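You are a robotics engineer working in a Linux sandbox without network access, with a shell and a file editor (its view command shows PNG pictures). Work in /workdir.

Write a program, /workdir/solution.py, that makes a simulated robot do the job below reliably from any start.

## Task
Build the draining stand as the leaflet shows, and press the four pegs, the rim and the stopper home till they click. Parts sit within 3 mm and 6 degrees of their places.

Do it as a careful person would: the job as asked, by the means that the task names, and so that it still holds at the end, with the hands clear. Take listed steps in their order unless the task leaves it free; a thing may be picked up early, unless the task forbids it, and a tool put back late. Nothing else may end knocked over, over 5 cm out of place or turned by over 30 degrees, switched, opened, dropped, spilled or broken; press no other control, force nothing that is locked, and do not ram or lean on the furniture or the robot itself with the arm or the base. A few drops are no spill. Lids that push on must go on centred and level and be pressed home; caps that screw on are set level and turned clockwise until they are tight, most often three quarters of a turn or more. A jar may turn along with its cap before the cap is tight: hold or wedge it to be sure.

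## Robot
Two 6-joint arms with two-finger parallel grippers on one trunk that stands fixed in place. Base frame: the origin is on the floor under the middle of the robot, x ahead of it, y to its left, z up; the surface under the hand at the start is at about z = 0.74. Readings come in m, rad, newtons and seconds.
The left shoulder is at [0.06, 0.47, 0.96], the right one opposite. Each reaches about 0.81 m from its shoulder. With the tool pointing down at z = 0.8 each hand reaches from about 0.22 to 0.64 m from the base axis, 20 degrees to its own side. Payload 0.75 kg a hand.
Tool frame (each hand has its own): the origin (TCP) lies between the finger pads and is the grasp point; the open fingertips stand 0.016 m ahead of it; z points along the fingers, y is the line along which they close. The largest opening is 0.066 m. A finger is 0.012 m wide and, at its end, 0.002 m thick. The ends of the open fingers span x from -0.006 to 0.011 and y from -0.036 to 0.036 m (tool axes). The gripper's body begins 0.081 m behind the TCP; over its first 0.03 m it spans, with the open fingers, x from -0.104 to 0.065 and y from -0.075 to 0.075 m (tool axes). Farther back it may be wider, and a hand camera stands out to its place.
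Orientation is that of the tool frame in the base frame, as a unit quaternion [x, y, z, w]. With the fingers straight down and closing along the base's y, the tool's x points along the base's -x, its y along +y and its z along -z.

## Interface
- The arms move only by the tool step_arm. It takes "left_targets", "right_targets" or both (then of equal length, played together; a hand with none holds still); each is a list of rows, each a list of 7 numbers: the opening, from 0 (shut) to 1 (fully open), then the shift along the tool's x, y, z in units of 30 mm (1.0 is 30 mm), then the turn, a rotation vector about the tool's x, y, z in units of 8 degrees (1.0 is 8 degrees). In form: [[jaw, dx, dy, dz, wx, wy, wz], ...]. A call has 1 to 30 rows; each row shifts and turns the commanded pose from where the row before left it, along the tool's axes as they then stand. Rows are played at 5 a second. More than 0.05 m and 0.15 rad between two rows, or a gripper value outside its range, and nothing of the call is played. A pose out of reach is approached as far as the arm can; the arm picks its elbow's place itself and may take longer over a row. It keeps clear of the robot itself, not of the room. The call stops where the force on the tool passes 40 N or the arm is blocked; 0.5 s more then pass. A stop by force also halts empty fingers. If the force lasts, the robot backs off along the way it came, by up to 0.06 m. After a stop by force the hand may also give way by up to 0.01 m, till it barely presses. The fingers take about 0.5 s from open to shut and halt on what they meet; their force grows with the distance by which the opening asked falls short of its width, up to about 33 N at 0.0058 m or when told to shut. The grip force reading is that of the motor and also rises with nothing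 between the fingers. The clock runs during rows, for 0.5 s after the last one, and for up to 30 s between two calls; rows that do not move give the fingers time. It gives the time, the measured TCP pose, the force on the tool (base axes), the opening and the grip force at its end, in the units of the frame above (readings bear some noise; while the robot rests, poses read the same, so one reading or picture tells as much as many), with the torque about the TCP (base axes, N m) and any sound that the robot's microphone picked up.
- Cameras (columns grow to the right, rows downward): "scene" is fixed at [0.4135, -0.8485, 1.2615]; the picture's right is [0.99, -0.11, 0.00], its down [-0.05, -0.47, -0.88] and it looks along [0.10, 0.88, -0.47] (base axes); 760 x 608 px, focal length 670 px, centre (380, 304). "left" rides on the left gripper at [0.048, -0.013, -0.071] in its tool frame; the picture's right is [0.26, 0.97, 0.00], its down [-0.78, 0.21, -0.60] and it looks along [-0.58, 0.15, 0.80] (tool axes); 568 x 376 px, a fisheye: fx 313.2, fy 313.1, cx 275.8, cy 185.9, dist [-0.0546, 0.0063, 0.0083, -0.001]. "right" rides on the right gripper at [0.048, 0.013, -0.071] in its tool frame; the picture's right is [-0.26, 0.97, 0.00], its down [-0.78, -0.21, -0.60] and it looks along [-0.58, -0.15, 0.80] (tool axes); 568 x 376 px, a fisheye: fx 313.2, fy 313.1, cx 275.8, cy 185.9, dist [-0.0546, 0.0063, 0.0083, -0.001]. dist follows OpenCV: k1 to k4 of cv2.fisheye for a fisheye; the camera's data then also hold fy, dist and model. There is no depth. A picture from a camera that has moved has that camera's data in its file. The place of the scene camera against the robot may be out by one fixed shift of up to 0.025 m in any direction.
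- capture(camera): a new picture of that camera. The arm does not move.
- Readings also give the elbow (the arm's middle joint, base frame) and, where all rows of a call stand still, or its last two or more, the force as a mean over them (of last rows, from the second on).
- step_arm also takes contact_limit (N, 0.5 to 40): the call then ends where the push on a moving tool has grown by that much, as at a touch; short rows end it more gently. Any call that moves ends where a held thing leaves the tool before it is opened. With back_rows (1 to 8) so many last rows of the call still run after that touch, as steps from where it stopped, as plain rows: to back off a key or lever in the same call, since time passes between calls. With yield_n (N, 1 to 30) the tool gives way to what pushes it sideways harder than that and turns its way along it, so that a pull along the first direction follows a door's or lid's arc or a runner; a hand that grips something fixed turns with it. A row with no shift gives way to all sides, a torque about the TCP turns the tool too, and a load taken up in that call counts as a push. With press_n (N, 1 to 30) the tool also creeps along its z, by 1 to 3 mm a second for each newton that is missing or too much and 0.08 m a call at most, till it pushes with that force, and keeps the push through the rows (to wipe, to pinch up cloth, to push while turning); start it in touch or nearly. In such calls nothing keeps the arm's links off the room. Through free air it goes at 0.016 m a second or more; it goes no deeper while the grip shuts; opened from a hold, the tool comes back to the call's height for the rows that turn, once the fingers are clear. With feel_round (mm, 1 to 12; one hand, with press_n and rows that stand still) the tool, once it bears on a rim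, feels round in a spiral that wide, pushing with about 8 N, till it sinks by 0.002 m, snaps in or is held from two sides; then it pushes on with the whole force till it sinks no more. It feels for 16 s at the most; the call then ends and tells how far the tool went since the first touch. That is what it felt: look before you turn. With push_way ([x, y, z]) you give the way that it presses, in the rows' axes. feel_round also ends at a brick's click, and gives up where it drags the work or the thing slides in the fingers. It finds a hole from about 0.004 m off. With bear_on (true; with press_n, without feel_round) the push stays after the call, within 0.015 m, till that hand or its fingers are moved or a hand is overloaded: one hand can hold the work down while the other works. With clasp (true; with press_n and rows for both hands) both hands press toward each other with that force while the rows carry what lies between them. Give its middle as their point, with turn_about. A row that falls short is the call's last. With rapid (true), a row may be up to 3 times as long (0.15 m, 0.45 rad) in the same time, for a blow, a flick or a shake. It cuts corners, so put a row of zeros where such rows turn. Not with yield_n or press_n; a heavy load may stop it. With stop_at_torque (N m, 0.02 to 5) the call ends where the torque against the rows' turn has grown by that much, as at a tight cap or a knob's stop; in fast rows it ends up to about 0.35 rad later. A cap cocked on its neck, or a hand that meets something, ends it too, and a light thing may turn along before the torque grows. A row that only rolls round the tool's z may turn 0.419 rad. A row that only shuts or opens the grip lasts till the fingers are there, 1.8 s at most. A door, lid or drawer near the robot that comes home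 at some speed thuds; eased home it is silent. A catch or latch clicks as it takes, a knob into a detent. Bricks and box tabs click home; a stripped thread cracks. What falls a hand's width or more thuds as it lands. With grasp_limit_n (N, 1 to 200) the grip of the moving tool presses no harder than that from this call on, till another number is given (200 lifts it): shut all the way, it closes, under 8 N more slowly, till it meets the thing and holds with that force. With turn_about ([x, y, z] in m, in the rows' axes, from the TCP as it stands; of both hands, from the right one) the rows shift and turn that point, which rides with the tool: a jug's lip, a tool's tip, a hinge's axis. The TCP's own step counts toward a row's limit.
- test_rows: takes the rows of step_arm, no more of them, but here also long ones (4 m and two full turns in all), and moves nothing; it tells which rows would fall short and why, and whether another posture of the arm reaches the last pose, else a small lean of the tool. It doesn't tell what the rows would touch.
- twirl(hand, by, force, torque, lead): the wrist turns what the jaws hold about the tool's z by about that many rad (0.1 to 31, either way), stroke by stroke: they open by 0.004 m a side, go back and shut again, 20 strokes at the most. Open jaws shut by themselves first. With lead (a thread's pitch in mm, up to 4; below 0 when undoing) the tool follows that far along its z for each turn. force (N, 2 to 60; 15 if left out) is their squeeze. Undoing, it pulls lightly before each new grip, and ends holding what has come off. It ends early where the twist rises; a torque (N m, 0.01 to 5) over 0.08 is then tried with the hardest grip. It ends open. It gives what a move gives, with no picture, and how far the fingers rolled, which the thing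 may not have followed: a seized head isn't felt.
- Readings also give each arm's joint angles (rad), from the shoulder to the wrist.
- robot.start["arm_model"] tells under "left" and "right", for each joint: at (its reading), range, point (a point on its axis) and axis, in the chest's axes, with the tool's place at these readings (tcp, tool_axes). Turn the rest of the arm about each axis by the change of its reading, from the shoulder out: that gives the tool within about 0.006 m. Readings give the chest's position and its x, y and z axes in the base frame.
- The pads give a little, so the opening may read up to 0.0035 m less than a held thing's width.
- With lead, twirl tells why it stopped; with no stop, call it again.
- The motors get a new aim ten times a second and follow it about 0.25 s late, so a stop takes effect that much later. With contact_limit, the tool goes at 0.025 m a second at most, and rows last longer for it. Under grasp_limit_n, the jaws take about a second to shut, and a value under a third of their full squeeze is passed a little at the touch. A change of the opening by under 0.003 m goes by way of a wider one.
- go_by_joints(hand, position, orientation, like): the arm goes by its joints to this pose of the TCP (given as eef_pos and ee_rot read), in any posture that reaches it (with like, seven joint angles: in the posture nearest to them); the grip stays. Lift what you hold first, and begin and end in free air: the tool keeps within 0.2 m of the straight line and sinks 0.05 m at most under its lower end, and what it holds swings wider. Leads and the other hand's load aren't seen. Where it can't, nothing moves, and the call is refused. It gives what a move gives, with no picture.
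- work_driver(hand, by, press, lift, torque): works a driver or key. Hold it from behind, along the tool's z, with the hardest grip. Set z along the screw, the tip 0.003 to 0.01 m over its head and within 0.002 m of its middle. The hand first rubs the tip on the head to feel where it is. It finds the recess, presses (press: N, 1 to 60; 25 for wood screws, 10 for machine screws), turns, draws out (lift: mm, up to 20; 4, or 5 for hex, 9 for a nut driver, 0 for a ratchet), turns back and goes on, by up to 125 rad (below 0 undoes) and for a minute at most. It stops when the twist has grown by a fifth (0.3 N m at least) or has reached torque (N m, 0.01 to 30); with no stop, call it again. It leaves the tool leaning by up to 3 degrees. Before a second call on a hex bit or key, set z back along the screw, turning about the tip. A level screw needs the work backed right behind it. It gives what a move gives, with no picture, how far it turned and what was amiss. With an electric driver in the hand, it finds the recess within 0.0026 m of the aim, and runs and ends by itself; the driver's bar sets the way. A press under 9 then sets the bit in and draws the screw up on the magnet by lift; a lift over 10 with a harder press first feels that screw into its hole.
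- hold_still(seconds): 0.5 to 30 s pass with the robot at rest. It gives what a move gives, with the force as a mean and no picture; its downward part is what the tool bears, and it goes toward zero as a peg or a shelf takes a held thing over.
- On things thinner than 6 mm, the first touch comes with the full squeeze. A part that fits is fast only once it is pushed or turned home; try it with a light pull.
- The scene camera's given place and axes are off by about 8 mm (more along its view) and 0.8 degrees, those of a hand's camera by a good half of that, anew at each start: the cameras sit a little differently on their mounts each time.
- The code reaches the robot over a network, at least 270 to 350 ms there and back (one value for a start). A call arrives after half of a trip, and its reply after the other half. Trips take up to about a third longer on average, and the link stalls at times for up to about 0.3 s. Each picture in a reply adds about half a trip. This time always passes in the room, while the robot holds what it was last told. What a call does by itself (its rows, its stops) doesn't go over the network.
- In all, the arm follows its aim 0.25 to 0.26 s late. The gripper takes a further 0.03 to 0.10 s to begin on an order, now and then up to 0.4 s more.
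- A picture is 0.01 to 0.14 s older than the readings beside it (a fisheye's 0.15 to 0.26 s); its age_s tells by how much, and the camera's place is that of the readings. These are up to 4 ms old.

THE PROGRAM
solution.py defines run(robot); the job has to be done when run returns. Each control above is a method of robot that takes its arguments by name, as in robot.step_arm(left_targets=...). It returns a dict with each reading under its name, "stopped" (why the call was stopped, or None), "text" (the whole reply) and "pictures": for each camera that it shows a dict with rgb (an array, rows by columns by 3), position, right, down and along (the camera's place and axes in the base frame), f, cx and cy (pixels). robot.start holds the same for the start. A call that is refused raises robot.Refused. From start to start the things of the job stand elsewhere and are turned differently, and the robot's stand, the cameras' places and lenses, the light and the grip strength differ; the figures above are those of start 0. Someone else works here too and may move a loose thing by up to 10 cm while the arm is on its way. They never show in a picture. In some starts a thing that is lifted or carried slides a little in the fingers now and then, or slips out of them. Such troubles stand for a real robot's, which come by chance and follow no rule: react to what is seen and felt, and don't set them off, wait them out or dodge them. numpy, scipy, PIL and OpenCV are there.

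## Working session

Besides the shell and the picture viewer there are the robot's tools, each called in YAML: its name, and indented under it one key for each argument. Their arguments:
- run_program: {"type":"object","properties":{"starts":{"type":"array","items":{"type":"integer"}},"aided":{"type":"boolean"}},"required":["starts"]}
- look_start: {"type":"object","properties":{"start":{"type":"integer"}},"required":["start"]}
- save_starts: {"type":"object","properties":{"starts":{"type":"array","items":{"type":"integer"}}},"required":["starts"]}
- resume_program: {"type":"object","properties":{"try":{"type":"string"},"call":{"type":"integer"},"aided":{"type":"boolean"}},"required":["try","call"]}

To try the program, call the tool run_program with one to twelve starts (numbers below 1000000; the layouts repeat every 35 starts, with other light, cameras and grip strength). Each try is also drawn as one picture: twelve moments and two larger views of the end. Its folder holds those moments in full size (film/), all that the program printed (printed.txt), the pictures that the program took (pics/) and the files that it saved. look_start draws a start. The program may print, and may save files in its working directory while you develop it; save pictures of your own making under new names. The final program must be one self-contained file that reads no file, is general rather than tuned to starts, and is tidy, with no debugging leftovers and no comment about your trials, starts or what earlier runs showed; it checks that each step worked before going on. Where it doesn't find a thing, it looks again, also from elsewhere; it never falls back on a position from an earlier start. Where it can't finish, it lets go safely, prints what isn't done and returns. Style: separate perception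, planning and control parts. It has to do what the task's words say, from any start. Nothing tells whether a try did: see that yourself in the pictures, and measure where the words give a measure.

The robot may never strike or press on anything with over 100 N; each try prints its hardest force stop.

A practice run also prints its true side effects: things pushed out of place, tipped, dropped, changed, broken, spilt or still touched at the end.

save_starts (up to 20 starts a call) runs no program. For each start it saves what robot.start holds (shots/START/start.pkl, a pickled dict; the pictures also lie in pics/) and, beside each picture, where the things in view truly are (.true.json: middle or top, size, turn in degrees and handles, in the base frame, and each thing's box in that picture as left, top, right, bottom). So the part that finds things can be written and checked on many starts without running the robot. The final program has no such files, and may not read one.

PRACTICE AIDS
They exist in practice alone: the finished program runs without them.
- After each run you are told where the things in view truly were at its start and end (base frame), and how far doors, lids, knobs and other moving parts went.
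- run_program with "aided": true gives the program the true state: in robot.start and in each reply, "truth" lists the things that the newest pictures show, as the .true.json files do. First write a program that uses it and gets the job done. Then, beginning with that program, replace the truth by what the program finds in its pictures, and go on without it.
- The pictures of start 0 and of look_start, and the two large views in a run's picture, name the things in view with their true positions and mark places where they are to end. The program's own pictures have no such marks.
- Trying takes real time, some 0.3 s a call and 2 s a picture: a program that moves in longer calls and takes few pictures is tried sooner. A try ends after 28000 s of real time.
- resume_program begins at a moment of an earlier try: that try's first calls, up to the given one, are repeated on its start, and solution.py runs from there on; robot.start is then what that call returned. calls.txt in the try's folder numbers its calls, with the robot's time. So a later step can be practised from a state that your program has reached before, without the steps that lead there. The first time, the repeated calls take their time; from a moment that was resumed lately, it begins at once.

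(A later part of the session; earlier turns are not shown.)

```bash
cd /workdir; cat src/j_grasping.py
```

```text
from i_planning import *  # DEV
# ======================================================================================
# Planning, part 3: how to grip a thing so that it can be both picked up and put in its place.
# ======================================================================================

DOWNWARD = turn(EY * np.pi)
HOVER = 45 * MM
LEANS = np.r_[np.arange(-170, 181, 10), -45, 45, -135, 135] * DEG


@dataclass
class Grasp:
    """A pose of the tool in a thing's frame, and the opening with which the fingers come to it."""
    arm: Arm
    hold: Hold
    tool: np.ndarray
    gap: float
    cost: float = 0.0

    @property
    def width(self):
        return self.hold.width * MM


def spins(kind):
    """The turns about its axis after which a part fits as well as before."""
    count = 24 if kind.round else kind.folds
    return pose(rotation=about_z(np.arange(count) * 2 * np.pi / count))


def ends(kind):
    """The ways up in which a part fits: the sleeve's ends are alike."""
    return [np.eye(4)] + [pose(EZ * kind.shape.high[2], UPTURNED)] * (kind is SLEEVE)


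def gripping(hold, lean, half_turns=0):
    point = pose(np.array(hold.point) * MM, about_z(hold.facing + half_turns * np.pi) @ about_y(lean) @ DOWNWARD)
    return point @ pose((-PINCH[0], 0, hold.depth * MM - FINGER_END))


def openings(hold):
    return [min((hold.width + spare) * MM, OPENING) for spare in (17, 9)]


def awkwardness(arm, tools, rise):
    """The cost of the postures at poses of the tool and straight above them; infinite where out of reach."""
    low, high = arm.solve(tools), arm.solve(shifted(tools, rise * EZ))
    fine = within_limits(arm, low) & within_limits(arm, high) & (tools[..., 2, 2] < -0.15) & (np.abs(high - low).max(axis=-1) < 0.7)
    lean = np.arccos(np.clip(-tools[..., 2, 2], -1, 1))
    return np.where(fine, strain(arm, np.nan_to_num(low)) + 0.3 * strain(arm, np.nan_to_num(high)) + 0.8 * lean ** 2, np.inf)


def tightness(room, tools, least):
    """The cost of having little room at poses of the tool and on the way up from them; infinite with less than the least."""
    ladder = shifted(tools[:, None], np.outer([0, 0.3, 1], HOVER * EZ))
    gaps = room.clearance(room.arm.solve(ladder).reshape(-1, 6)).reshape(-1, 3)
    return np.where(gaps.min(axis=1) > least, 0.5 * ramp(-gaps[:, 0], -4 * MM, 0) + 0.5 * ramp(-gaps[:, 1], -5 * MM, 0), np.inf)


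def cheapest(room, tools, costs, least=0.8 * MM):
    """The index and the whole cost of the best among poses of the tool."""
    best = (None, np.inf)
    order = np.argsort(costs)[:np.isfinite(costs).sum()]
    for batch in np.array_split(order, len(order) // 4 + 1):
        if not len(batch) or costs[batch[0]] > best[1] - 0.3:
            break
        total = costs[batch] + tightness(room, tools[batch], least)
        if total.min() < best[1]:
            best = (batch[np.argmin(total)], total.min())
    return best


def release_gap(width):
    return min(width + 8 * MM, OPENING)


def choose_grasp(scene, arm, thing, places, source=None, holds=None, beat=np.inf):
    """The best grasp of a thing, at its pose or at source, with which it can be put at one of some places; None if there is none."""
    kind, source, families = thing.kind, thing.pose if source is None else source, []
    turns = spins(kind)
    for end, hold in itertools.product(ends(kind), holds or kind.holds):
        for lean, half_turns in itertools.product(LEANS, range(2 if kind is BASE else 1)):
            tool = gripping(hold, lean, half_turns)
            picks = source @ end @ turns @ tool
            if picks[:, 2, 2].min() < -0.15:
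                puts = (places[:, None] @ turns @ tool).reshape(-1, 4, 4) if len(places) else picks
                costs = awkwardness(arm, picks, HOVER), awkwardness(arm, puts, HOVER + kind.entry * MM)
                families.append((hold.cost + costs[0].min() + costs[1].min(), hold, picks, puts, costs))
    best, rooms = None, {}

    def room(gap, putting):
        if (gap, putting) not in rooms:
            rooms[gap, putting] = Room(scene, arm, gap, scene.stand() if putting and kind is BASE else (thing,), alone=True)
            rooms[gap, putting].obstacles += [] if putting else [(thing.shape, source)]
        return rooms[gap, putting]

    for least, hold, picks, puts, costs in sorted(families, key=lambda family: family[0]):
        if least >= (best.cost - 0.4 if best else beat):
            break
        put_cost = cheapest(room(release_gap(hold.width * MM), True), puts, costs[1])[1] if len(places) else 0
        for narrow, gap in enumerate(openings(hold) if np.isfinite(put_cost) else ()):
            k, pick_cost = cheapest(room(gap, False), picks, costs[0])
            cost = hold.cost + pick_cost + put_cost + 0.3 * narrow
            if cost < (best.cost if best else beat):
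                best = Grasp(arm, hold, inverse(source) @ picks[k], gap, cost)
    return best


def choose_placing(scene, thing, places, width):
    """Of the places for a held thing and their like turns, the one that its arm can best put it at; None if there is none."""
    arm, kind = thing.holder, thing.kind
    options = np.concatenate([(places[:, None] @ spins(kind) @ end).reshape(-1, 4, 4) for end in ends(kind)])
    tools = options @ inverse(thing.unknown.value)
    costs = awkwardness(arm, tools, HOVER + kind.entry * MM) + 0.05 * np.nan_to_num(np.abs(arm.solve(tools) - arm.joints).max(axis=1))
    k, _ = cheapest(Room(scene, arm, release_gap(width), load=False, alone=True), tools, costs, -1.5 * MM)
    return None if k is None else options[k]


def best_grasp(scene, thing, places, source=None, holds=None, beat=np.inf):
    """The best grasp of a thing with either of the free arms."""
    best, at = None, (thing.pose if source is None else source)[:3, 3]
    for arm in sorted(scene.free_arms(), key=lambda each: norm(each.chain.shoulder - at)):
        best = choose_grasp(scene, arm, thing, places, source, holds, best.cost - 0.3 if best else beat) or best
    return best


# ======================================================================================
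# Planning, part 4: where the base should stand for a step, and where things can be put aside.
# ======================================================================================


ELBOW_ROOM = Shape([], [Tube(0, 110, -50, 100)])        # kept free round a thing that is to be picked up


def gap_between(shape, place, bodies):
    """The distance of a thing from the nearest of some others."""
    points, gaps = carry(place, shape.skin[::2]), [1.0]
    for other, other_place in bodies:
        if norm(carry(other_place, other.middle) - carry(place, shape.middle)) < other.size + shape.size + 0.06:
            gaps.append(other.distance(carry(inverse(other_place), points)).min())
    return min(gaps)


def lanes(scene, shift):
    """The room that the base sweeps on its way, ahead or back and then sideways, as obstacles."""
    block = carry(scene.base.pose, corners(*BASE.shape.high[:2] / MM, 0, 100) * MM)
    stops = [block, block + shift * EX, block + shift]
    return [(Shape([], [Hull(np.vstack(leg))]), np.eye(4)) for leg in zip(stops, stops[1:])]


def in_the_way(scene, shift):
    """The things that the base would run into."""
    swept, standing = lanes(scene, shift), lanes(scene, 0 * shift)
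    return [thing for thing in scene.known(scene.mat, *scene.stand()) if not (thing.holder or thing.rests_on)
            and (gap := gap_between(thing.shape, thing.pose, swept)) < 5 * MM
            and gap < gap_between(thing.shape, thing.pose, standing) - 1 * MM]


def haul_grasp(scene, shift):
    """The best grasp of a wall of the base that lies across its way; pulling is better than pushing."""
    place = scene.base.pose
    facing = [unit(place[:3, :3] @ np.multiply(hold.point, (1, 1, 0))) @ unit(shift) for hold in WALL_HOLDS]
    holds = [replace(hold, cost=0.5 * (1 - way)) for hold, way in zip(WALL_HOLDS, facing) if abs(way) > 0.7]
    return best_grasp(scene, scene.base, shifted(place, shift)[None], holds=holds)


def legs_of(shift):
    return [leg for leg in (shift * EX, shift * EY) if norm(leg)]


def can_haul(scene, shift):
    before, possible = scene.belief.state(), True
    with scene.without(in_the_way(scene, shift)):
        for leg in legs_of(shift):
            possible = possible and haul_grasp(scene, leg) is not None
            scene.shake(scene.stand(), np.zeros((6, 6)), pose(leg))
    scene.belief.restore(before)
    return possible


def seat_effort(scene, arm, step, earlier, shifts):
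    """How awkward a step is at best after each of some shifts of the base, with only the stand and some earlier steps' parts in the way."""
    kind, efforts = step.part.kind, [np.full(len(shifts), 6.0)]
    turned = step.release_place @ spins(kind)[::2 if kind.round else 1, None]
    for hold in kind.holds:
        room = Room(scene, arm, release_gap(hold.width * MM), load=False, alone=True)
        room.obstacles = [(thing.shape, thing.pose) for thing in scene.stand()] + [(other.part.shape, other.place) for other in earlier]
        tools = (turned @ np.array([gripping(hold, lean) for lean in LEANS if abs(lean) < 1.1])).reshape(-1, 4, 4)
        tools = shifted(tools[room.around(tools) > 0], shifts[:, None])
        efforts.append(hold.cost + awkwardness(arm, tools, HOVER + kind.entry * MM).min(axis=1, initial=np.inf))
    return np.min(efforts, axis=0)


def choose_shift(scene, steps):
    """By how much the base is best slid for some steps; it is to stay on the mat."""
    slack = (inverse(scene.mat.pose) @ scene.base.pose)[0, 3] - BASE.shape.high[1] + MAT.shape.high[0] - 6 * MM
    backs = [0.0] + [way for way in (0.5 * slack, slack) if way > 0.025] if slack > -0.015 else [slack]
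    sideways = [0.0] + [side * way for way in (0.03, 0.045, 0.07, 0.1, 0.13) for side in (1, -1)]
    shifts = np.array([(-x, y, 0) for x in backs for y in sideways])
    efforts = np.array([np.min([seat_effort(scene, arm, step, steps[:number], shifts) for arm in near_arms(scene, step.part)], axis=0)
                        for number, step in enumerate(steps)]) ** 2
    costs = efforts.max(axis=0) + 0.5 * efforts.mean(axis=0) + 0.8 * np.count_nonzero(shifts, axis=1)
    costs += [sum(np.inf if thing in scene.holders else 0.5 for thing in in_the_way(scene, shift)) for shift in shifts]
    return next((shifts[k] for k in np.argsort(costs) if np.isfinite(costs[k]) and can_haul(scene, shifts[k])), np.zeros(3))


def free_spots(scene, thing, rotations, keep_out, user):
    """Poses in which a thing would rest flat and clear of all else; first those that are handy for an arm that is to use it."""
    shape, mat = thing.shape, scene.mat.pose
    bodies = scene.bodies(thing, scene.mat) + [(EASEL, mat)] + lanes(scene, np.zeros(3))
    bringer, options = user if user in near_arms(scene, thing) else scene.other(user), []
    for x, y in itertools.product(np.arange(-0.14, 0.25, 0.025), np.arange(-0.5, 0.53, 0.025)):
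        at = carry(mat, (x, y, 0))
        stretch = [max(norm((at - arm.chain.shoulder)[:2]) - 0.48, 0) for arm in (bringer, user)]
        options.append((np.dot((3, 2), stretch) + 0.6 * norm(at - thing.middle) + 0.6 * norm(at - scene.base.middle), at))
    for _, at in sorted(options, key=lambda option: option[0]):
        if min(other.distance(carry(inverse(place), at[None] + 10 * MM * EZ))[0] for other, place in bodies) < 30 * MM:
            continue
        for rotation in rotations:
            place = resting(shape, rotation, at[0], at[1], scene.level(at))
            outline = carry(place, corners(*(shape.high - shape.middle)[:2] / MM + 6, 0, shape.high[2] / MM) * MM)
            around = (outline[:, None] + corners(20, 20, 0, 0) * MM * (scene.level(at) < MAT_TOP)).reshape(-1, 3)
            on_table = carry(inverse(mat), outline)[:, 0].min() > -MAT.shape.high[0] - 5 * MM
            if on_table and np.ptp(scene.level(around)) == 0 and gap_between(shape, place, bodies) > 24 * MM \
                    and gap_between(shape, place, keep_out) > 15 * MM:
                yield place


def plan_staging(scene, thing, seat, keep_out=(), straight_on=False):
    """The cost, a grasp and a free spot for putting a thing aside; if it is to go straight on to its seat, the cost is that of both moves."""
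    kind, user = thing.kind, min(scene.arms, key=lambda arm: norm(arm.chain.shoulder - seat[:3, 3]))
    rests = [rest for number, rest in enumerate(kind.rests) if number == 0 or abs(rest[2, 2] - thing.pose[2, 2]) < 0.3]
    best, least = (np.inf, None, None), best_grasp(scene, thing, ())
    for number, rest in enumerate(rests if least else ()):
        yaws = [0] if kind.round and abs(rest[2, 2]) > 0.9 else np.arange(0, 180 if rest is UPRIGHT else 360, 30) * DEG
        for place in itertools.islice(free_spots(scene, thing, [turn(EZ * yaw) @ rest for yaw in yaws], keep_out, user), 0, 150, 5):
            if best[0] < least.cost + 0.3:
                break
            cost = 0.2 * number + 0.4 * (scene.level(place[:3, 3]) < MAT_TOP) + 3 * max(norm(place[:3, 3] - user.chain.shoulder) - 0.6, 0)
            first = best_grasp(scene, thing, place[None], beat=best[0] - cost - 0.2)
            if first and straight_on:
                second = best_grasp(scene, thing, seat[None], place, beat=best[0] - cost - first.cost)
                cost += second.cost if second else np.inf
            if first and cost + first.cost < best[0]:
                best = (cost + first.cost, first, place)
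    return best


def crowding(scene, thing):
    """The fewest of its nearest neighbours without which a thing could be picked up."""
    loose = [other for other in scene.known(thing, scene.mat, *scene.holders, *scene.stand()) if not other.holder]
    nearest = sorted(loose, key=lambda other: norm(other.middle - thing.middle))[:4]
    for group in (group for count in range(5) for group in itertools.combinations(nearest, count)):
        with scene.without(group):
            if best_grasp(scene, thing, (), beat=3):
                return group
    return ()


# ======================================================================================
# Planning, part 5: the steps of the leaflet.
# ======================================================================================


def feet_of(kind, place):
    """The points on which a part stands at a pose."""
    upturned = kind is SLEEVE and place[2, 2] < 0
    return carry(place, np.array(kind.feet) * MM + upturned * kind.shape.high[2] * EZ)


@dataclass(eq=False)
class Step:
    """A part and its seat on the base. The parts of the carriers form that seat."""
    base: Thing
    part: Thing
    seat: np.ndarray
    carriers: tuple = ()
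    clicked: bool = False
    presses: int = 0            # how often the part has been pushed with all the force that is used

    @property
    def done(self):
        return self.part.rests_on is self.base

    @property
    def place(self):
        """Where the part belongs, given how the carriers have come to sit."""
        drifts = [step.part.middle - carry(step.place, step.part.shape.middle) for step in self.carriers]
        return shifted(self.base.pose @ self.seat, np.mean(drifts or [np.zeros(3)], axis=0).clip(-1.5 * MM, 1.5 * MM) * (1, 1, 0))

    @property
    def release_place(self):
        return shifted(self.place, self.part.kind.drop * MM * EZ)

    def errors(self):
        """How far the part's feet are beside their places, how far the higher one is above its place, and how much it leans."""
        kind, place = self.part.kind, self.part.pose
        feet, homes = feet_of(kind, place), feet_of(kind, self.place)
        offsets = min(feet - homes, feet - homes[::-1], key=norm)
        lean = angle_between(place[:3, 2] * (np.sign(place[2, 2]) if kind is SLEEVE else 1), EZ)
        return np.linalg.norm(offsets[:, :2], axis=1).max(), offsets[:, 2].max(), lean

    @property
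    def height(self):
        return self.errors()[1]

    @property
    def engaged(self):
        """Whether the part has passed the mouth of its seat."""
        beside, above, lean = self.errors()
        return beside < 5 * MM and above < (self.part.kind.entry - 4) * MM and lean < 8 * DEG

    @property
    def home(self):
        beside, above, lean = self.errors()
        return beside < 2.8 * MM and abs(above) < 2.8 * MM and lean < 5 * DEG

    @property
    def fast(self):
        """Whether a part that clicks has done so, or has stood several hard pushes without."""
        return self.clicked or not self.part.kind.clicks or self.presses >= 3

    def tool(self, turned, height):
        """The tool's pose that holds the part some millimetres above its seat, turned as it is in a given pose."""
        kind = self.part.kind
        shift = feet_of(kind, self.place).mean(axis=0) - feet_of(kind, turned).mean(axis=0) + height * MM * EZ
        return shifted(turned, shift) @ inverse(self.part.unknown.value)

    def nearest_place(self):
        """Of the like poses in which the part is home, the one nearest to its present pose."""
        kind, now = self.part.kind, self.part.pose
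        end = max(ends(kind), key=lambda option: option[2, 2] * now[2, 2])
        if kind.round:
            return pose((self.place @ end)[:3, 3], turn_between(now[:3, 2], end[:3, 2]) @ now[:3, :3])
        return min(self.place @ spins(kind), key=lambda option: norm(difference(option, now)[3:]))


def near_arms(scene, thing):
    """The arm that holds a thing; else the nearest to it, and the other one too if it is about as near."""
    if thing.holder:
        return [thing.holder]
    reach = {arm: norm(arm.chain.shoulder - thing.middle) for arm in scene.arms}
    return [arm for arm in sorted(reach, key=reach.get) if reach[arm] < min(reach.values()) + 0.15]


def leaflet(scene):
    """The steps in the leaflet's order, in three stretches; for each stretch the base may stand elsewhere."""
    def steps(parts, seats, carriers=()):
        shoulder = near_arms(scene, parts[0])[0].chain.shoulder
        parts = sorted(parts, key=lambda part: (not part.found, norm(part.middle - scene.base.middle)))
        seats = sorted(seats, key=lambda place: -norm((scene.base.pose @ place)[:3, 3] - shoulder))
        return [Step(scene.base, part, place, carriers) for part, place in zip(parts, seats)]

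    rails, sleeve, bar = steps(scene.rails, RAIL_SEATS), steps([scene.sleeve], [SLEEVE_SEAT]), steps([scene.bar], [BAR_SEAT])
    return [rails + steps(scene.hoops, HOOP_SEATS, rails),
            steps([scene.grid], [GRID_SEAT]) + sleeve + steps([scene.rim], [RIM_SEAT], sleeve) + steps([scene.stopper], [STOPPER_SEAT]),
            bar + steps(scene.pegs, PEG_SEATS, bar)]
```

```bash
cd /workdir; cat src/k_control.py
```

```text
from j_grasping import *  # DEV
# ======================================================================================
# Control, part 1: moving a soft arm with friction to where it is truly wanted.
# ======================================================================================

STIFFNESS = np.array([60, 110, 165, 15, 37, 10.0])      # N m per rad
JITTER = scatter(0.35 * MM, 2.5e-3)                     # of the motors' aim
ROW_SHIFT, ROW_TURN = 0.03, 8 * DEG                     # the units of a row
MAX_SHIFT, MAX_TURN, MAX_ROWS = 0.047, 0.14, 30


class Setback(Exception):
    """A step did not go as planned."""


class Trail:
    """A Kalman filter over how far each joint trails its aim, and over the error with which that aim is reckoned here.

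    The rows of its terms are friction, more friction under load, sag under load, and what changes from place to place.
    """

    USUAL = np.array([(2.5, 10, 4.5, 1, 2.3, 1), (0, 16, 2, 0, 0, 0), (0, -34, -4, 0, -5, 0), (0, 0, 0, 0, 0, 0)]) * 1e-3
    SPREAD = np.array([(1.2, 3, 2, 0.7, 1, 0.7), (0, 3, 1, 0, 0, 0), (0, 8, 6, 8, 6, 0), (1, 2, 1.5, 1.2, 1.2, 1.2)]) * 1e-3
    LOCAL, AIM = slice(18, 24), slice(24, 30)

    def __init__(self, arm):
        self.arm, self.terms = arm, self.USUAL.copy()
        self.covariance = np.diag(np.r_[self.SPREAD.ravel() ** 2, np.zeros(6)])
        self.doubt_aim(8 * MM, 12e-3)

    def doubt_aim(self, shift, angle):
        self.covariance[self.AIM], self.covariance[:, self.AIM] = 0, 0
        to_origin = lever(self.arm.tool()[:3, 3], np.zeros(3))
        self.covariance[self.AIM, self.AIM] = to_origin @ scatter(shift, angle) @ to_origin.T

    def factors(self, joints, heading):
        load = self.arm.loads(joints)
        return np.stack(np.broadcast_arrays(heading, heading * np.abs(load), load, 1), axis=-2)

    def lead(self, joints, heading):
        """By how much the aims must lead postures whose joints head one way (1), the other (-1) or nowhere (0)."""
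        return np.sum(self.factors(joints, heading) * self.terms, axis=-2)

    def wander(self, travel):
        keep = np.exp(-travel / SLACK_RANGE)
        self.terms[3] *= keep
        self.covariance[self.LOCAL] *= keep
        self.covariance[:, self.LOCAL] *= keep
        self.covariance[self.LOCAL, self.LOCAL] += np.diag(self.SPREAD[3] ** 2) * (1 - keep ** 2)

    def learn(self, aim, heading):
        """Learns from where the joints came to rest behind an aim; returns the motion that corrects the reckoned aim."""
        joints, chain, moved = self.arm.joints, self.arm.chain, np.abs(heading) > 0.99
        to_joints = np.linalg.inv(chain.jacobian(joints))
        rows = np.hstack([*map(np.diag, self.factors(joints, heading)), to_joints @ lever(np.zeros(3), chain.forward(joints)[:3, 3])])[moved]
        noise = (to_joints @ JITTER @ to_joints.T + 1e-6 * np.eye(6))[moved][:, moved]
        excess, spread = (aim - joints - self.lead(joints, heading))[moved], rows @ self.covariance @ rows.T
        oddness = excess @ np.linalg.solve(spread + noise, excess) / max(len(excess), 1)
        gain = self.covariance @ rows.T @ np.linalg.inv(spread + noise * (1 + (oddness / 3) ** 2))
        change = gain @ excess
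        self.covariance -= gain @ rows @ self.covariance
        self.terms += change[:24].reshape(4, 6)
        if oddness > 5:
            self.covariance[self.AIM, self.AIM] *= 2
        hook('trail', self, oddness, chain.jacobian(joints) @ (aim - joints - self.lead(joints, heading)))  # DEV
        return nudged(np.eye(4), -change[self.AIM])


class Ear:
    """Keeps in mind whether a click has been heard."""

    def __init__(self):
        self.clicked = False

    def listen(self, reply):
        self.clicked |= any(line.startswith("heard") and ("snap" in line or "click" in line) for line in reply["text"].splitlines())
        if 'heard' in reply: hook('say', f'   heard {reply["heard"]}')  # DEV
        return reply


class Hand:
    """Drives one arm, and keeps track of the aim that the robot holds for it."""

    def __init__(self, robot, scene, arm, ear):
        self.robot, self.scene, self.arm, self.ear = robot, scene, arm, ear
        self.aim, self.jaw, self.trail = arm.told_tool(robot.start), 1.0, Trail(arm)
        self.reply, self.width = robot.start, 0.0

    def read(self, reply):
        self.reply = self.ear.listen(reply)
        for arm in self.scene.arms:
            arm.move_to(arm.chain.backward(arm.told_tool(reply)))
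            arm.gap = float(reply[arm.name + "_finger_gap"])

    def rows_to(self, aims, jaws):
        rows, last = [], self.aim
        for aim, jaw in zip(aims, jaws):
            step = difference(aim, last)
            count = int(max(norm(step[:3]) / MAX_SHIFT, norm(step[3:]) / MAX_TURN)) + 1
            for between in [nudged(last, step * k / count) for k in range(1, count + 1)]:
                local = inverse(last) @ between
                rows.append(([float(jaw), *map(float, local[:3, 3] / ROW_SHIFT), *map(float, turn_of(local[:3, :3]) / ROW_TURN)], between))
                last = between
        return rows

    def play(self, aims, jaws):
        """Sends aims, as the robot reckons poses, one to a row."""
        rows = self.rows_to(aims, jaws)
        for first in range(0, len(rows), MAX_ROWS):
            chunk = rows[first:first + MAX_ROWS]
            try:
                self.read(self.robot.step_arm(**{self.arm.name + "_targets": [row for row, _ in chunk]}))
            except self.robot.Refused as refusal:
                raise Setback(f"a move of the {self.arm.name} arm was refused: {refusal}") from None
            self.aim, self.jaw = chunk[-1][1], chunk[-1][0][0]
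            stopped, held = self.reply["stopped"], self.scene.held(self.arm)
            if stopped:
                self.guess_aim()
            if held and (self.arm.gap < 0.5 * self.width or "left the tool" in (stopped or "")):
                held.lose()
                raise Setback(f"the {held.kind.name} slipped out of the fingers")
            if stopped:
                raise Setback(f"the {self.arm.name} arm was {stopped}")

    def guess_aim(self):
        """After a stop the aim is only known from the load on the motors."""
        name, chain, joints = self.arm.name, self.arm.chain, self.arm.joints
        torques = chain.jacobian(joints).T @ np.r_[self.reply[name + "_contact_force"], self.reply[name + "_torque"]]
        self.aim = chain.forward(joints + self.trail.lead(joints, 0) - torques / STIFFNESS)
        self.trail.doubt_aim(5 * MM, 10e-3)

    def follow(self, postures, gap=None, push=None, last_gap=None):
        """Goes through postures, leading each joint by its friction.

        The fingers take the one gap before the move and the other at its end. It ends with the motors
        relaxed or, given a push (N), bearing down with about that.
        """
        chain, trail, start = self.arm.chain, self.trail, self.arm.joints
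        trail.wander(norm(postures[-1] - start))
        heading = np.clip(np.diff(np.vstack([start, postures]), axis=0) / 0.6e-3, -1, 1)
        aims = postures + trail.lead(postures, heading)
        if push is None:
            ending = [aims[-1], aims[-1], postures[-1] + trail.lead(postures[-1], heading[-1] * (0.3, 0.3, 0.3, 1, 1, 1))]
        else:
            jacobian = chain.jacobian(postures[-1])
            sinking = np.clip(np.linalg.solve(jacobian, np.r_[-EZ, 0, 0, 0]) / 0.4, -1, 1)
            edge = postures[-1] + trail.lead(postures[-1], sinking)
            ending = [edge - share * push * jacobian[2] / STIFFNESS for share in (0.6, 1, 1)]
        jaw = self.jaw if gap is None else gap / OPENING
        poses = [self.aim] * int(jaw != self.jaw) + list(chain.forward(np.vstack([aims, ending])))
        self.play(poses, [jaw] * (len(poses) - 2) + [jaw if last_gap is None else last_gap / OPENING] * 2)
        if push is None:
            self.aim = trail.learn(aims[-1], heading[-1]) @ self.aim

    def travel(self, goal, gap=None):
        """Goes through free air to a posture, slowly where there is little room; the fingers have a gap when it is there."""
        legs = route(Room(self.scene, self.arm, min(self.arm.gap, gap or OPENING)), goal)
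        if legs is None:
            raise Setback(f"the {self.arm.name} arm has no free way")
        postures = []
        for line, clearance in legs:
            pace = np.clip(1.3 * np.minimum(clearance[:-1], clearance[1:]), 12 * MM, 45 * MM)
            steps = np.maximum(sweep_length(self.arm, line[:-1], line[1:]) / pace, np.abs(np.diff(line, axis=0)).max(axis=1) / 0.13)
            clock = np.r_[0, np.cumsum(steps)]
            ticks = np.linspace(0, clock[-1], int(clock[-1]) + 2)[1:]
            ticks = np.r_[ticks[:-1], clock[-1] - 0.2 * ticks[0], clock[-1]]
            postures.append(np.array([np.interp(ticks, clock, column) for column in line.T]).T)
        self.follow(np.vstack(postures or [goal]), gap if gap and gap < self.arm.gap - 2 * MM else None, last_gap=gap)

    def glide(self, goal, spacing=12 * MM, **options):
        """Takes the tool straight to a true pose."""
        postures = straight_line(self.arm, self.arm.tool(), goal, spacing)
        if np.isnan(postures).any() or np.abs(np.diff(np.vstack([self.arm.joints, postures]), axis=0)).max() > 0.5:
            raise Setback(f"the {self.arm.name} arm cannot reach along a straight way")
        self.follow(postures, **options)

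    def settle(self, goal, tolerance, point=np.zeros(3), tries=3, **options):
        """Glides to a true pose, and corrects until a point that rides on the tool is near enough to its place."""
        for _ in range(tries):
            self.glide(goal, 9 * MM, **options)
            miss = carry(self.arm.tool(), point) - carry(goal, point)
            hook('say', f'   settle {miss.reshape(-1) * 1e3}')  # DEV
            if np.linalg.norm(miss * (1, 1, 0.6), axis=-1).max() < tolerance:
                break
        return miss

    def widest(self, joints, gap):
        """The full opening if there is room to open that far at a posture, else the given gap."""
        rooms = [Room(self.scene, self.arm, wider) for wider in np.linspace(gap, OPENING, 4)[1:]]
        return OPENING if min(room.clearance(joints[None])[0] for room in rooms) > 4 * MM else gap

    def rise(self, height):
        """Goes straight up, or as nearly so as the arm reaches; empty fingers then open wide if they have room."""
        goal = raised(self.arm, self.arm.joints, height)
        if goal is None:
            raise Setback(f"the {self.arm.name} arm cannot rise")
        self.glide(self.arm.tool(goal), 9 * MM, last_gap=self.widest(goal, self.jaw * OPENING) if self.jaw else None)

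    def shut(self):
        self.play([self.aim] * 2, [0, 0])
        self.width = self.arm.gap

    def relax(self):
        """Takes the load off the motors where the hand is."""
        self.play([self.unloaded_aim()] * 2, [self.jaw] * 2)

    def open(self, gap):
        """Relaxes, and then opens the fingers."""
        self.play([self.unloaded_aim()] * 4, [self.jaw] * 2 + [gap / OPENING] * 2)

    def unloaded_aim(self):
        return self.arm.chain.forward(self.arm.joints + self.trail.lead(self.arm.joints, 0))

    def snap(self):
        """A view from where the hand is."""
        return self.scene.view(self.arm, self.ear.listen(self.robot.capture(camera=self.arm.name))["pictures"][self.arm.name])
```

```bash
cd /workdir; sed -n 1,290p src/l_job.py
```

```text
from k_control import *  # DEV
# ======================================================================================
# Control, part 2: both hands and their cameras together.
# ======================================================================================

# Where the camera looks from and to in the survey, for the left hand; the right one mirrors it.
SURVEY = [((0.36, 0.17, 1.10), (0.54, 0.04)), ((0.43, 0.25, 1.05), (0.53, 0.06)), ((0.26, 0.13, 1.06), (0.40, 0.03)),
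          ((0.27, 0.31, 1.06), (0.42, 0.28)), ((0.46, 0.34, 1.07), (0.66, 0.30)), ((0.48, 0.56, 1.05), (0.60, 0.42)),
          ((0.27, 0.50, 1.06), (0.43, 0.49)), ((0.38, 0.60, 1.05), (0.39, 0.42))]
AROUND = np.array([(0, 0, 0), (1, 0, 0), (-1, 0, 0), (0, 1, 0), (0, -1, 0)])


class Crew:
    """Both hands: keeps them out of each other's way and looks through their cameras."""

    def __init__(self, robot):
        self.scene, self.ear = Scene(robot.start), Ear()
        self.hands = {arm: Hand(robot, self.scene, arm, self.ear) for arm in self.scene.arms}
        self.random = np.random.default_rng(0)

    def park(self, arm):
        self.hands[arm].travel(arm.solve(pose((0.27, 0.46 * arm.side, 1.02), DOWNWARD)))

    def go(self, arm, goal, gap=None, then=()):
        """Takes an arm to a posture; the other one makes way if it is near that or the postures to come."""
        scene, other, postures = self.scene, self.scene.other(arm), np.array([goal, *then])
        if np.isnan(postures).any():
            raise Setback(f"the {arm.name} arm cannot reach")
        near = Room(scene, arm, OPENING)
        near.obstacles, near.floor = arm_body(other), 0
        if near.clearance(postures).min() < 18 * MM or route(Room(scene, arm), goal) is None:
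            self.park(other)
        self.hands[arm].travel(goal, gap)

    def look(self, arms, *suspects):
        """Takes a picture with each of some arms and learns from them; tells which of the suspects were seen."""
        views = [self.hands[arm].snap() for arm in arms]
        self.scene.observe(views, *suspects)
        return [thing for thing in suspects if self.scene.shows(views, thing)]

    def watch(self, arm, points, own=(), then=(), afresh=False):
        """Brings an idle arm's camera to where it sees some points, clear of the other arm's postures to come."""
        scene, worker = self.scene, self.scene.other(arm)
        beside = [worker.camera()[:3, 3]] + [arm.camera()[:3, 3]] * afresh
        keep_off = [body for joints in then for body in arm_body(worker, joints)]
        now = 0 if afresh else view_worth(scene, arm, arm.joints, points, own, beside)
        for _ in range(3 if now < 0.6 else 0):
            goal, worth = vantage(scene, arm, points, own, beside, keep_off, self.random)
            hook('say', f'   watch {now:.2f} -> {worth:.2f}')  # DEV
            if worth < 1.35 * now + 0.02:
                return
            if route(Room(scene, arm), goal) is not None:
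                return self.hands[arm].travel(goal, OPENING)

    def confirm(self, arms, thing, *others):
        """Looks at a thing that may have moved, if need be from elsewhere too; tells whether it was seen."""
        if thing in self.look(arms, *others, thing):
            return True
        for arm in sorted(self.scene.free_arms(), key=lambda each: each is arms[0]):
            self.watch(arm, carry(thing.pose, thing.shape.skin[::len(thing.shape.skin) // 20]), [thing], afresh=True)
            if thing in self.look([arm], *others, thing):
                return True
        return False

    def survey(self, wander=0.0):
        """Views of the whole table, from points that stray from the usual ones by up to some distance."""
        views = []
        for arm in self.scene.free_arms():
            self.park(self.scene.other(arm))
            for eye, target in SURVEY:
                mirror, stray = np.array([1, arm.side, 1]), self.random.uniform(-wander, wander, 3) * (1, 1, 0)
                goal = looking(arm, eye * mirror + stray, np.r_[target, MAT_TOP] * mirror)
                if within_limits(arm, goal):
                    self.hands[arm].travel(goal, OPENING)
                    views.append(self.hands[arm].snap())
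        return views

    def scan(self, middle):
        """Views from several sides of the table round a point."""
        scene, views = self.scene, []
        points = np.r_[middle[:2], MAT_TOP + 15 * MM] + np.vstack([AROUND * 0.04, AROUND[1:] * 0.1])
        unknown = (Shape([], [Block(130, 130, 0, 110)]), pose((*middle[:2], MAT_TOP)))
        for arm in [arm for arm in self.scene.free_arms() for _ in range(2)]:
            goal, worth = vantage(scene, arm, points, (), [view.picture.pose[:3, 3] for view in views], [unknown], self.random, 0.22)
            if worth > 0.03 and route(Room(scene, arm), goal) is not None:
                self.hands[arm].travel(goal, OPENING)
                views.append(self.hands[arm].snap())
                scene.observe(views[-1:])
        return views

    def seek(self, thing, hints=()):
        """Finds a thing again: near where it last was, or else anywhere on the table."""
        scene, views = self.scene, []
        for wider in range(3):
            fresh = self.survey(0.03 * wider) if wider else self.scan(thing.middle)
            for view in fresh if wider else ():
                scene.observe([view])
            views += fresh
            if views and (find_carrier(scene, thing, views) if thing.kind in CARRIERS
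                          else find_loose(scene, thing, views, [thing.pose, thing.taken_from, *hints])):
                for view in views:
                    scene.observe([view])
                return
        raise Setback(f"the {thing.kind.name} cannot be found")

    def miss(self, thing):
        """Follows up a thing that is not seen at its place: what carries it has moved, or else it is lost."""
        carrier, before = thing if thing.kind in CARRIERS else thing.rests_on, thing.middle
        if carrier:
            self.seek(carrier)
        if thing is not carrier and norm(thing.middle - before) < 5 * MM:
            thing.lose()


# ======================================================================================
# Control, part 3: handling the parts.
# ======================================================================================

PUSHES = (3, 7, 11, 15)     # N, one after the other until a part clicks


class Handler:
    """Picks things up, puts them down or into their seats, and slides the base."""

    def __init__(self, crew):
        self.crew, self.scene, self.hands, self.ear = crew, crew.scene, crew.hands, crew.ear

    def grip(self, thing, grasp):
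        """Closes a hand on a thing, after a look at whether it is still there."""
        arm, hand, name = grasp.arm, self.hands[grasp.arm], thing.kind.name
        hook('say', f' grip {name} {arm.name} cost {grasp.cost:.1f} {grasp.hold.point} lean {angle_between((thing.pose @ grasp.tool)[:3, 2], -EZ) / DEG:.0f} gap {grasp.gap * 1e3:.0f}')  # DEV
        planned = thing.pose @ grasp.tool
        over = arm.solve(shifted(planned, HOVER * EZ))
        self.crew.go(arm, over, None if np.isnan(over).any() else hand.widest(over, grasp.gap), [arm.solve(planned)])
        if not self.crew.confirm([arm], thing, *filter(None, [thing.rests_on])):
            self.crew.miss(thing)
            raise Setback(f"the {name} is not where it was")
        tool = thing.pose @ grasp.tool
        if norm(difference(tool, planned) * np.repeat([1, 0.05], 3)) > 8 * MM or norm(arm.joints - over) > 0.1:
            raise Setback(f"the {name} lies otherwise than it seemed")
        hand.glide(shifted(tool, 11 * MM * EZ), 10 * MM, gap=grasp.gap)
        if hand.settle(tool, 1.4 * MM, PINCH)[2] > (grasp.hold.depth + 2) * MM:
            raise Setback(f"the fingers do not get down beside the {name}")
        hand.shut()
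        self.ear.clicked = False
        hook('say', f'   gripped {arm.gap * 1e3:.1f} of {grasp.hold.width}')  # DEV
        if not max(grasp.width - 4.5 * MM, 1.5 * MM) < arm.gap < grasp.width + 2.5 * MM:
            raise Setback(f"the grip on the {name} is {arm.gap / MM:.0f} mm wide")

    def take(self, thing, grasp):
        self.grip(thing, grasp)
        thing.attach(grasp.arm)
        pinch = carry(thing.unknown.value, np.array(grasp.hold.point) * MM)
        if abs(pinch[1]) < 5 * MM:
            thing.unknown.value = shifted(thing.unknown.value, -pinch[1] * EY)
        self.scene.shake([thing], thing.play(scatter(0.8 * MM, 1.5 * DEG), carry(grasp.arm.tool(), PINCH)))

    def lift(self, thing):
        self.hands[thing.holder].rise(35 * MM)
        seen = self.crew.look([thing.holder], thing)
        hook('held', self, thing, seen)  # DEV

    def let_go(self, arm, gap=None):
        thing, hand = self.scene.held(arm), self.hands[arm]
        if thing:
            thing.detach()
        hand.open(gap or release_gap(arm.gap + 1 * MM))

    def set_down(self, thing, places):
        """Puts a held thing on the table, at the first of some places that will do."""
        scene, arm, hand = self.scene, thing.holder, self.hands[thing.holder]
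        place = next((chosen for place in places if (chosen := choose_placing(scene, thing, place[None], arm.gap)) is not None), None)
        if place is None:
            raise Setback(f"the {thing.kind.name} cannot be put down as it is held")

        def tool(height):
            return shifted(place, height * MM * EZ) @ inverse(thing.unknown.value)

        self.crew.go(arm, arm.solve(tool(35)), then=[arm.solve(tool(0))])
        scene.shake([thing], thing.sliding(1 * MM, 2 * DEG))
        self.crew.look([arm], thing)
        hand.glide(tool(7))
        hand.glide(tool(0), 4 * MM, push=1)
        self.let_go(arm)
        landed = shifted(place, (thing.middle - carry(place, thing.shape.middle)) * (1, 1, 0))
        thing.expect(landed, thing.play(lying_flat(2 * MM, 3 * DEG, 0.3 * MM, 0.3 * DEG), place=landed) + thing.spin(landed, 3 * DEG), scene.mat)
        hand.rise(HOVER)
        if not self.crew.confirm([arm], thing):
            thing.lose()

    def discard(self, thing):
        """Puts a held thing on some free spot: in a pose in which it rests, or failing that as it hangs."""
        resting_ways = [turn(EZ * yaw) @ rest for rest in thing.kind.rests for yaw in np.arange(0, 360, 45) * DEG]
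        spots = [itertools.islice(free_spots(self.scene, thing, ways, (), thing.holder), 30) for ways in (resting_ways, [thing.pose[:3, :3]])]
        self.set_down(thing, itertools.chain(*spots))

    def put_aside(self, thing, grasp, place):
        hook('say', f' aside {thing.kind.name} to {place[:3, 3] * 1e3} yaw {yaw_of(place) / DEG:.0f}')  # DEV
        self.take(thing, grasp)
        self.lift(thing)
        self.set_down(thing, [place])

    def haul(self, shift):
        """Slides the base by one of its walls."""
        scene, base = self.scene, self.scene.base
        grasp = haul_grasp(scene, shift)
        if grasp is None:
            raise Setback("no hand can slide the base")
        arm, hand = grasp.arm, self.hands[grasp.arm]
        self.grip(base, grasp)
        start = arm.tool()
        try:
            hand.glide(shifted(start, 0.1 * shift + 2.5 * MM * EZ), 5 * MM)
            hand.glide(shifted(start, shift + 1.5 * MM * EZ), 8 * MM)
        finally:
            scene.shake(scene.stand(), lying_flat(4 * MM, 3 * DEG, 0, 0), pose((arm.tool()[:3, 3] - start[:3, 3]) * (1, 1, 0)))
        self.let_go(arm)
        hand.rise(2 * HOVER)
        if not self.crew.confirm([arm], base):
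            self.crew.seek(base)
        hook('say', f'   hauled {base.pose[:3, 3] * 1e3} {yaw_of(base.pose) / DEG:.1f}')  # DEV

    def bring_over(self, step, afresh):
        """Holds a part over its seat and measures both with both cameras."""
        scene, part, kind, arm = self.scene, step.part, step.part.kind, step.part.holder
        idle = scene.other(arm)
        for _ in range(2):
            place = choose_placing(scene, part, step.release_place[None], arm.gap)
            if place is None:
                raise Setback(f"the {kind.name} cannot be put in as it is held")
            over, *then = [arm.solve(step.tool(place, height)) for height in (kind.entry + 15, kind.drop, 55)]
            self.crew.go(arm, over, then=then)
            mouths = feet_of(kind, step.place) + (kind.entry + 3) * MM * EZ
            ring = np.vstack([AROUND * 9 * MM + np.abs(AROUND).sum(axis=1, keepdims=True) * 6 * MM * EZ, AROUND[1:] * 6 * MM + 25 * MM * EZ])
            self.crew.watch(idle, (mouths[:, None] + ring).reshape(-1, 3), [part], then, afresh)
            scene.shake([part], part.sliding(1 * MM, 2 * DEG))
            seen = self.crew.look([arm, idle], scene.base, part)
            hook('report', self, step, f'over {[t.kind.name for t in seen]}')  # DEV
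            if scene.base not in seen and not self.crew.confirm([idle], scene.base):
                self.crew.seek(scene.base)
            elif part not in seen and not self.crew.confirm([arm], part):
                raise Setback(f"the {kind.name} is not seen in the hand")
            beside, _, lean = step.errors()
            if beside < 9 * MM and lean < 5 * DEG:
                return
        raise Setback(f"the {kind.name} does not come to hang over its seat")

    def enter(self, step, spread):
        """Lowers a part lightly until it passes the mouth of its seat; it goes up again where it meets the rim."""
        part, kind, hand = step.part, step.part.kind, self.hands[step.part.holder]
        place, feet = step.nearest_place(), carry(part.unknown.value, carry(inverse(part.pose), feet_of(kind, part.pose)))
        aside = spread * turn(EZ * self.crew.random.uniform(0, np.pi))[0]
        for offset in (0 * aside, aside, -aside):
            hand.settle(shifted(step.tool(place, kind.entry + 3), offset), 0.8 * MM, feet)
            hook('report', self, step, 'aligned')  # DEV
            hand.glide(shifted(step.tool(place, kind.entry - 7), offset), 3 * MM)
            hook('report', self, step, 'pecked')  # DEV
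            if step.engaged:
                return
            hand.glide(shifted(hand.arm.tool(), 9 * MM * EZ), 5 * MM)
        raise Setback(f"the {kind.name} does not enter its seat")

    def press(self, step):
        """Pushes a part home: harder and harder until it clicks, if it is one that does."""
        kind, hand, place = step.part.kind, self.hands[step.part.holder], step.nearest_place()
        for push in PUSHES if kind.clicks else PUSHES[:1]:
            hand.glide(step.tool(place, 0), 4 * MM, push=push)
            hook('report', self, step, f'press {push}')  # DEV
            if self.ear.clicked or step.height < -4 * MM:
                break
        step.presses += 1

    def is_in(self, step):
        """Whether a part that was pushed into its seat can be let go; if in doubt, it is looked at."""
        part, arm = step.part, step.part.holder
        if self.ear.clicked or (not part.kind.clicks and step.engaged and step.height < (3.5 + part.kind.drop) * MM):
            return True
        self.hands[arm].relax()
        self.scene.shake([part], part.sliding(2 * MM, 3 * DEG))
        self.crew.look([arm, self.scene.other(arm)], self.scene.base, part)
        hook('report', self, step, 'doubted')  # DEV
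        return self.ear.clicked or step.engaged

    def withdraw(self, step):
        """Draws a held part out of its seat, unless it clicks as the load comes off."""
        hand = self.hands[step.part.holder]
        hand.glide(shifted(hand.arm.tool(), 2.5 * MM * EZ))
        if not self.ear.clicked:
            self.lift(step.part)
```

```bash
cd /workdir; sed -n 291,530p src/l_job.py; cat mk.py
```

```text
    def leave(self, step):
        """Lets go of a part in its seat, and sees whether it is home."""
        scene, part, kind, arm = self.scene, step.part, step.part.kind, step.part.holder
        place = step.nearest_place()
        self.let_go(arm, arm.gap + 5 * MM if kind.drop else None)
        part.expect(place, part.play(lying_flat(1 * MM, 1 * DEG, 3 * MM, 1.5 * DEG), place=place) + part.spin(place, 3 * DEG), scene.base)
        step.clicked |= self.ear.clicked
        self.hands[arm].rise(HOVER)
        step.clicked |= self.ear.clicked
        seen = self.crew.confirm([arm, scene.other(arm)], part, scene.base)
        hook('report', self, step, f'left {seen} {step.clicked} rel {(inverse(scene.base.pose) @ part.pose)[:3, 3] * 1e3}')  # DEV
        if not (step.clicked or seen):
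            part.lose()
            raise Setback(f"the {kind.name} is not seen in its seat")
        if not (step.clicked or step.home and step.fast):
            raise Setback(f"the {kind.name} is not home")
        part.rests_on = scene.base

    def recover(self):
        """Opens fingers that hold nothing, and takes the hands up from whatever they are near."""
        for arm, hand in self.hands.items():
            if not self.scene.held(arm) and hand.jaw == 0:
                self.let_go(arm)
            if Room(self.scene, arm).clearance(arm.joints[None])[0] < 8 * MM:
                hand.rise(30 * MM)


# ======================================================================================
# The job.
# ======================================================================================


class Builder:
    """Works through the leaflet, and tries a step again when it does not work."""

    def __init__(self, robot):
        self.crew = Crew(robot)
        self.scene, self.handler, self.stretches = self.crew.scene, Handler(self.crew), []
        self.base_suits = ([], np.zeros(3))     # the stretch for which the base's place was last looked into, and that place

    def steps(self):
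        return [step for stretch in self.stretches for step in stretch]

    def take_stock(self, attempt):
        scene = self.scene
        views = self.crew.survey(0.02 * attempt)
        agreement = calibrate(scene, views)
        hook('say', f'stock {agreement:.2f} cast {scene.left.cast} {scene.right.cast}')  # DEV
        if agreement < 0.5:
            raise Setback("the mat and the base are not made out")
        for thing in (scene.bar, *scene.rails, scene.sleeve, scene.rim, scene.grid, scene.stopper):
            find_loose(scene, thing, views)
        for view in views:
            scene.observe([view])
        scene.surveyed, self.stretches = True, leaflet(scene)

    def remove(self, thing, keep_out):
        """Puts a thing on a free spot outside some obstacles."""
        _, grasp, place = plan_staging(self.scene, thing, next(step.place for step in self.steps() if step.part is thing), keep_out)
        if grasp is None:
            raise Setback(f"the {thing.kind.name} cannot be taken out of the way")
        self.handler.put_aside(thing, grasp, place)

    def make_room(self, thing, keep_out=()):
        """Removes the neighbours that keep the hands from a thing; tells whether there were any."""
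        neighbours = crowding(self.scene, thing)
        for other in neighbours:
            self.remove(other, [(ELBOW_ROOM, pose(thing.middle)), *keep_out])
        return bool(neighbours)

    def bring_base(self, stretch, attempt):
        """Slides the base to where the hands can best do the rest of a stretch, after clearing its way."""
        scene, handler = self.scene, self.handler
        for thing in filter(None, map(scene.held, scene.arms)) if attempt else ():
            handler.discard(thing)
        for thing in scene.things:
            if not thing.found:
                self.crew.seek(thing)
        shift = choose_shift(scene, [step for step in stretch if not step.done])
        hook('say', f'base shift {shift * 1e3}')  # DEV
        if norm(shift) == 0:
            return
        for arm in filter(scene.held, scene.arms):
            self.crew.park(arm)
        for thing in in_the_way(scene, shift):
            self.make_room(thing, lanes(scene, shift))
            self.remove(thing, lanes(scene, shift))
        for leg in legs_of(shift):
            handler.haul(leg)

    def prepare(self, stretch):
        """Looks into the base's place at the start of a stretch, and whenever the base has moved."""
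        if self.base_suits[0] is not stretch or norm(self.scene.base.middle - self.base_suits[1]) > 12 * MM:
            self.persist(self.bring_base, stretch, attempts=5)
            self.base_suits = (stretch, self.scene.base.middle)

    def choose_part(self, step):
        """Gives a step the one of the like parts that is best to take; returns that grasp, or None."""
        best, chosen = None, step
        rivals = [other for other in self.steps() if other is not step and other.part.kind is step.part.kind and other.part.found and not other.done]
        for other in [step] + rivals * (not step.engaged):
            if best is None or best.cost > 1.2:
                grasp = best_grasp(self.scene, other.part, step.release_place[None], beat=best.cost - 0.4 if best else np.inf)
                best, chosen = (grasp, other) if grasp else (best, chosen)
        step.part, chosen.part = chosen.part, step.part
        return best

    def fetch(self, step):
        """Takes a step's part with a grip that suits its seat, by way of a better spot if need be."""
        grasp = self.choose_part(step)
        if grasp is None and not step.engaged and self.make_room(step.part):
            grasp = self.choose_part(step)
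        scene, part, place = self.scene, step.part, step.release_place
        if not step.engaged and (grasp is None or grasp.cost > 2.5):
            cost, first, spot = plan_staging(scene, part, place, straight_on=True)
            hook('say', f' direct {grasp and grasp.cost} staged {cost}')  # DEV
            if first and (grasp is None or cost < grasp.cost):
                self.handler.put_aside(part, first, spot)
                grasp = best_grasp(scene, part, place[None]) if part.found else None
        if grasp is None:
            raise Setback(f"no hand can take the {part.kind.name} to its seat")
        self.handler.take(part, grasp)

    def insert(self, step, attempt):
        """Takes a held part over its seat, into it and home."""
        scene, handler = self.scene, self.handler
        try:
            if not step.engaged:
                handler.bring_over(step, afresh=attempt % 3 == 2)
                handler.enter(step, spread=min(attempt, 3) * 0.6 * MM)
            if not step.part.kind.drop:
                handler.press(step)
        except Setback:
            if not (step.part.holder and (self.crew.ear.clicked or step.engaged)):
                raise
        finally:
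            scene.shake(scene.stand(), lying_flat(0.7 * MM, 0.3 * DEG, 0, 0))
            for carrier in step.carriers:
                scene.shake([carrier.part], lying_flat(0.25 * MM, 0.1 * DEG, 0, 0))
        if not handler.is_in(step):
            raise Setback(f"the {step.part.kind.name} has not gone into its seat")

    def mount(self, stretch, step, attempt):
        """Does a step, or goes on with it from wherever its part is."""
        scene, handler = self.scene, self.handler
        if not step.part.found:
            self.crew.seek(step.part, [step.place])
        if step.home and step.fast and not step.part.holder:
            step.part.rests_on = scene.base
            return
        if not step.engaged:
            self.prepare(stretch)
            if step.part.holder and choose_placing(scene, step.part, step.release_place[None], step.part.holder.gap) is None:
                handler.discard(step.part)
        if not step.part.holder:
            self.fetch(step)
            if not step.engaged:
                handler.lift(step.part)
            elif step.presses % 2 == 0 and step.presses and not step.home:
                handler.withdraw(step)
        if not self.crew.ear.clicked:
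            self.insert(step, attempt)
        handler.leave(step)

    def inspect(self, attempt):
        """Looks over the stand from both sides; a part that is not seen at home is no longer done."""
        scene, steps = self.scene, [step for step in self.steps() if step.done and not step.clicked]
        for arm in scene.arms:
            self.crew.watch(arm, np.array([step.part.middle for step in steps]), scene.stand(), afresh=True)
        views = [self.crew.hands[arm].snap() for arm in scene.arms]
        scene.observe(views, scene.base, *(step.part for step in steps))
        for step in steps:
            found, agreement = tally([view.fits[step.part] for view in views])
            hook('say', f'   inspect {step.part.kind.name} {found:.0f} {agreement:.2f} {np.array(step.errors()) * (1e3, 1e3, 1 / DEG)}')  # DEV
            if not step.home:
                step.part.rests_on = None
            elif agreement < 0.25 and sum(fit.shown for view in views if (fit := view.fits[step.part])) > 60:
                step.part.lose()

    def persist(self, action, *arguments, attempts):
        """Tries an action until it works; tells whether it did."""
        for attempt in range(attempts):
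            try:
                if attempt:
                    self.handler.recover()
                action(*arguments, attempt)
                return True
            except (Setback, np.linalg.LinAlgError) as setback:
                print(f"Setback: {setback}.")
                hook('say', f'SETBACK {setback}')  # DEV
        return False

    def build(self):
        """Does all steps that are still open; tells whether they worked."""
        for stretch in self.stretches:
            for step in stretch:
                if not step.done: hook('checkpoint', self, step.part)  # DEV
                if not step.done and not self.persist(self.mount, stretch, step, attempts=12):
                    return False
        return True

    def finish(self, attempt):
        """Puts down whatever is still held and takes both hands clear."""
        self.handler.recover()
        for thing in filter(None, map(self.scene.held, self.scene.arms)):
            self.handler.discard(thing)
        for arm in self.scene.arms:
            self.crew.park(arm)

    def work(self):
        try:
            if self.stretches or self.persist(self.take_stock, attempts=3):
                if self.build() and self.persist(self.inspect, attempts=2):
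                    self.build()
        finally:
            self.persist(self.finish, attempts=3)
        self.report()

    def report(self):
        left = [step.part.kind.name for step in self.steps() if not step.done]
        silent = [step.part.kind.name for step in self.steps() if step.done and step.part.kind.clicks and not step.clicked]
        if silent:
            print("Pressed home, but not heard to click:", ", ".join(silent))
        if left or not self.stretches:
            print("Not done:", ", ".join(left) or "the whole stand")
        elif not silent:
            print("The stand is built.")


def run(robot):
    Builder(robot).work()
"""mk.py            -> dev stub for a whole run
mk.py RUN CALL [job] -> dev stub that resumes from a checkpoint
mk.py final      -> the self-contained program"""
import sys,glob,re
a=sys.argv[1:]
if a[:1]==['final']:
    text='\n\n'.join(''.join(l for l in open(f) if not l.rstrip().endswith('# DEV')).strip('\n')+'\n' for f in sorted(glob.glob('/workdir/src/[a-z]_*.py')))
    text=re.sub(r'\n{4,}','\n\n\n',text)
    text=text.replace('surprise: float','surprise: float').replace('float(np.sqrt(moved @ pull)),\n               )','float(np.sqrt(moved @ pull)))')
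    open(a[1] if len(a)>1 else '/workdir/solution.py','w').write(text)
else:
    args=''
    if a:
        d=glob.glob(f'/workdir/runs/{a[0]}*')[0]; args=f", resume='{d}/cp{int(a[1]):04d}.pkl', base={a[1]}"
        if len(a)>2: args+=f", job=__import__('jobs').{a[2]}"
    open('/workdir/solution.py','w').write(f"import sys; sys.path[:0]=['/workdir/dev','/workdir/src']\nimport live\ndef run(robot):\n    live.go(robot{args})\n")
```

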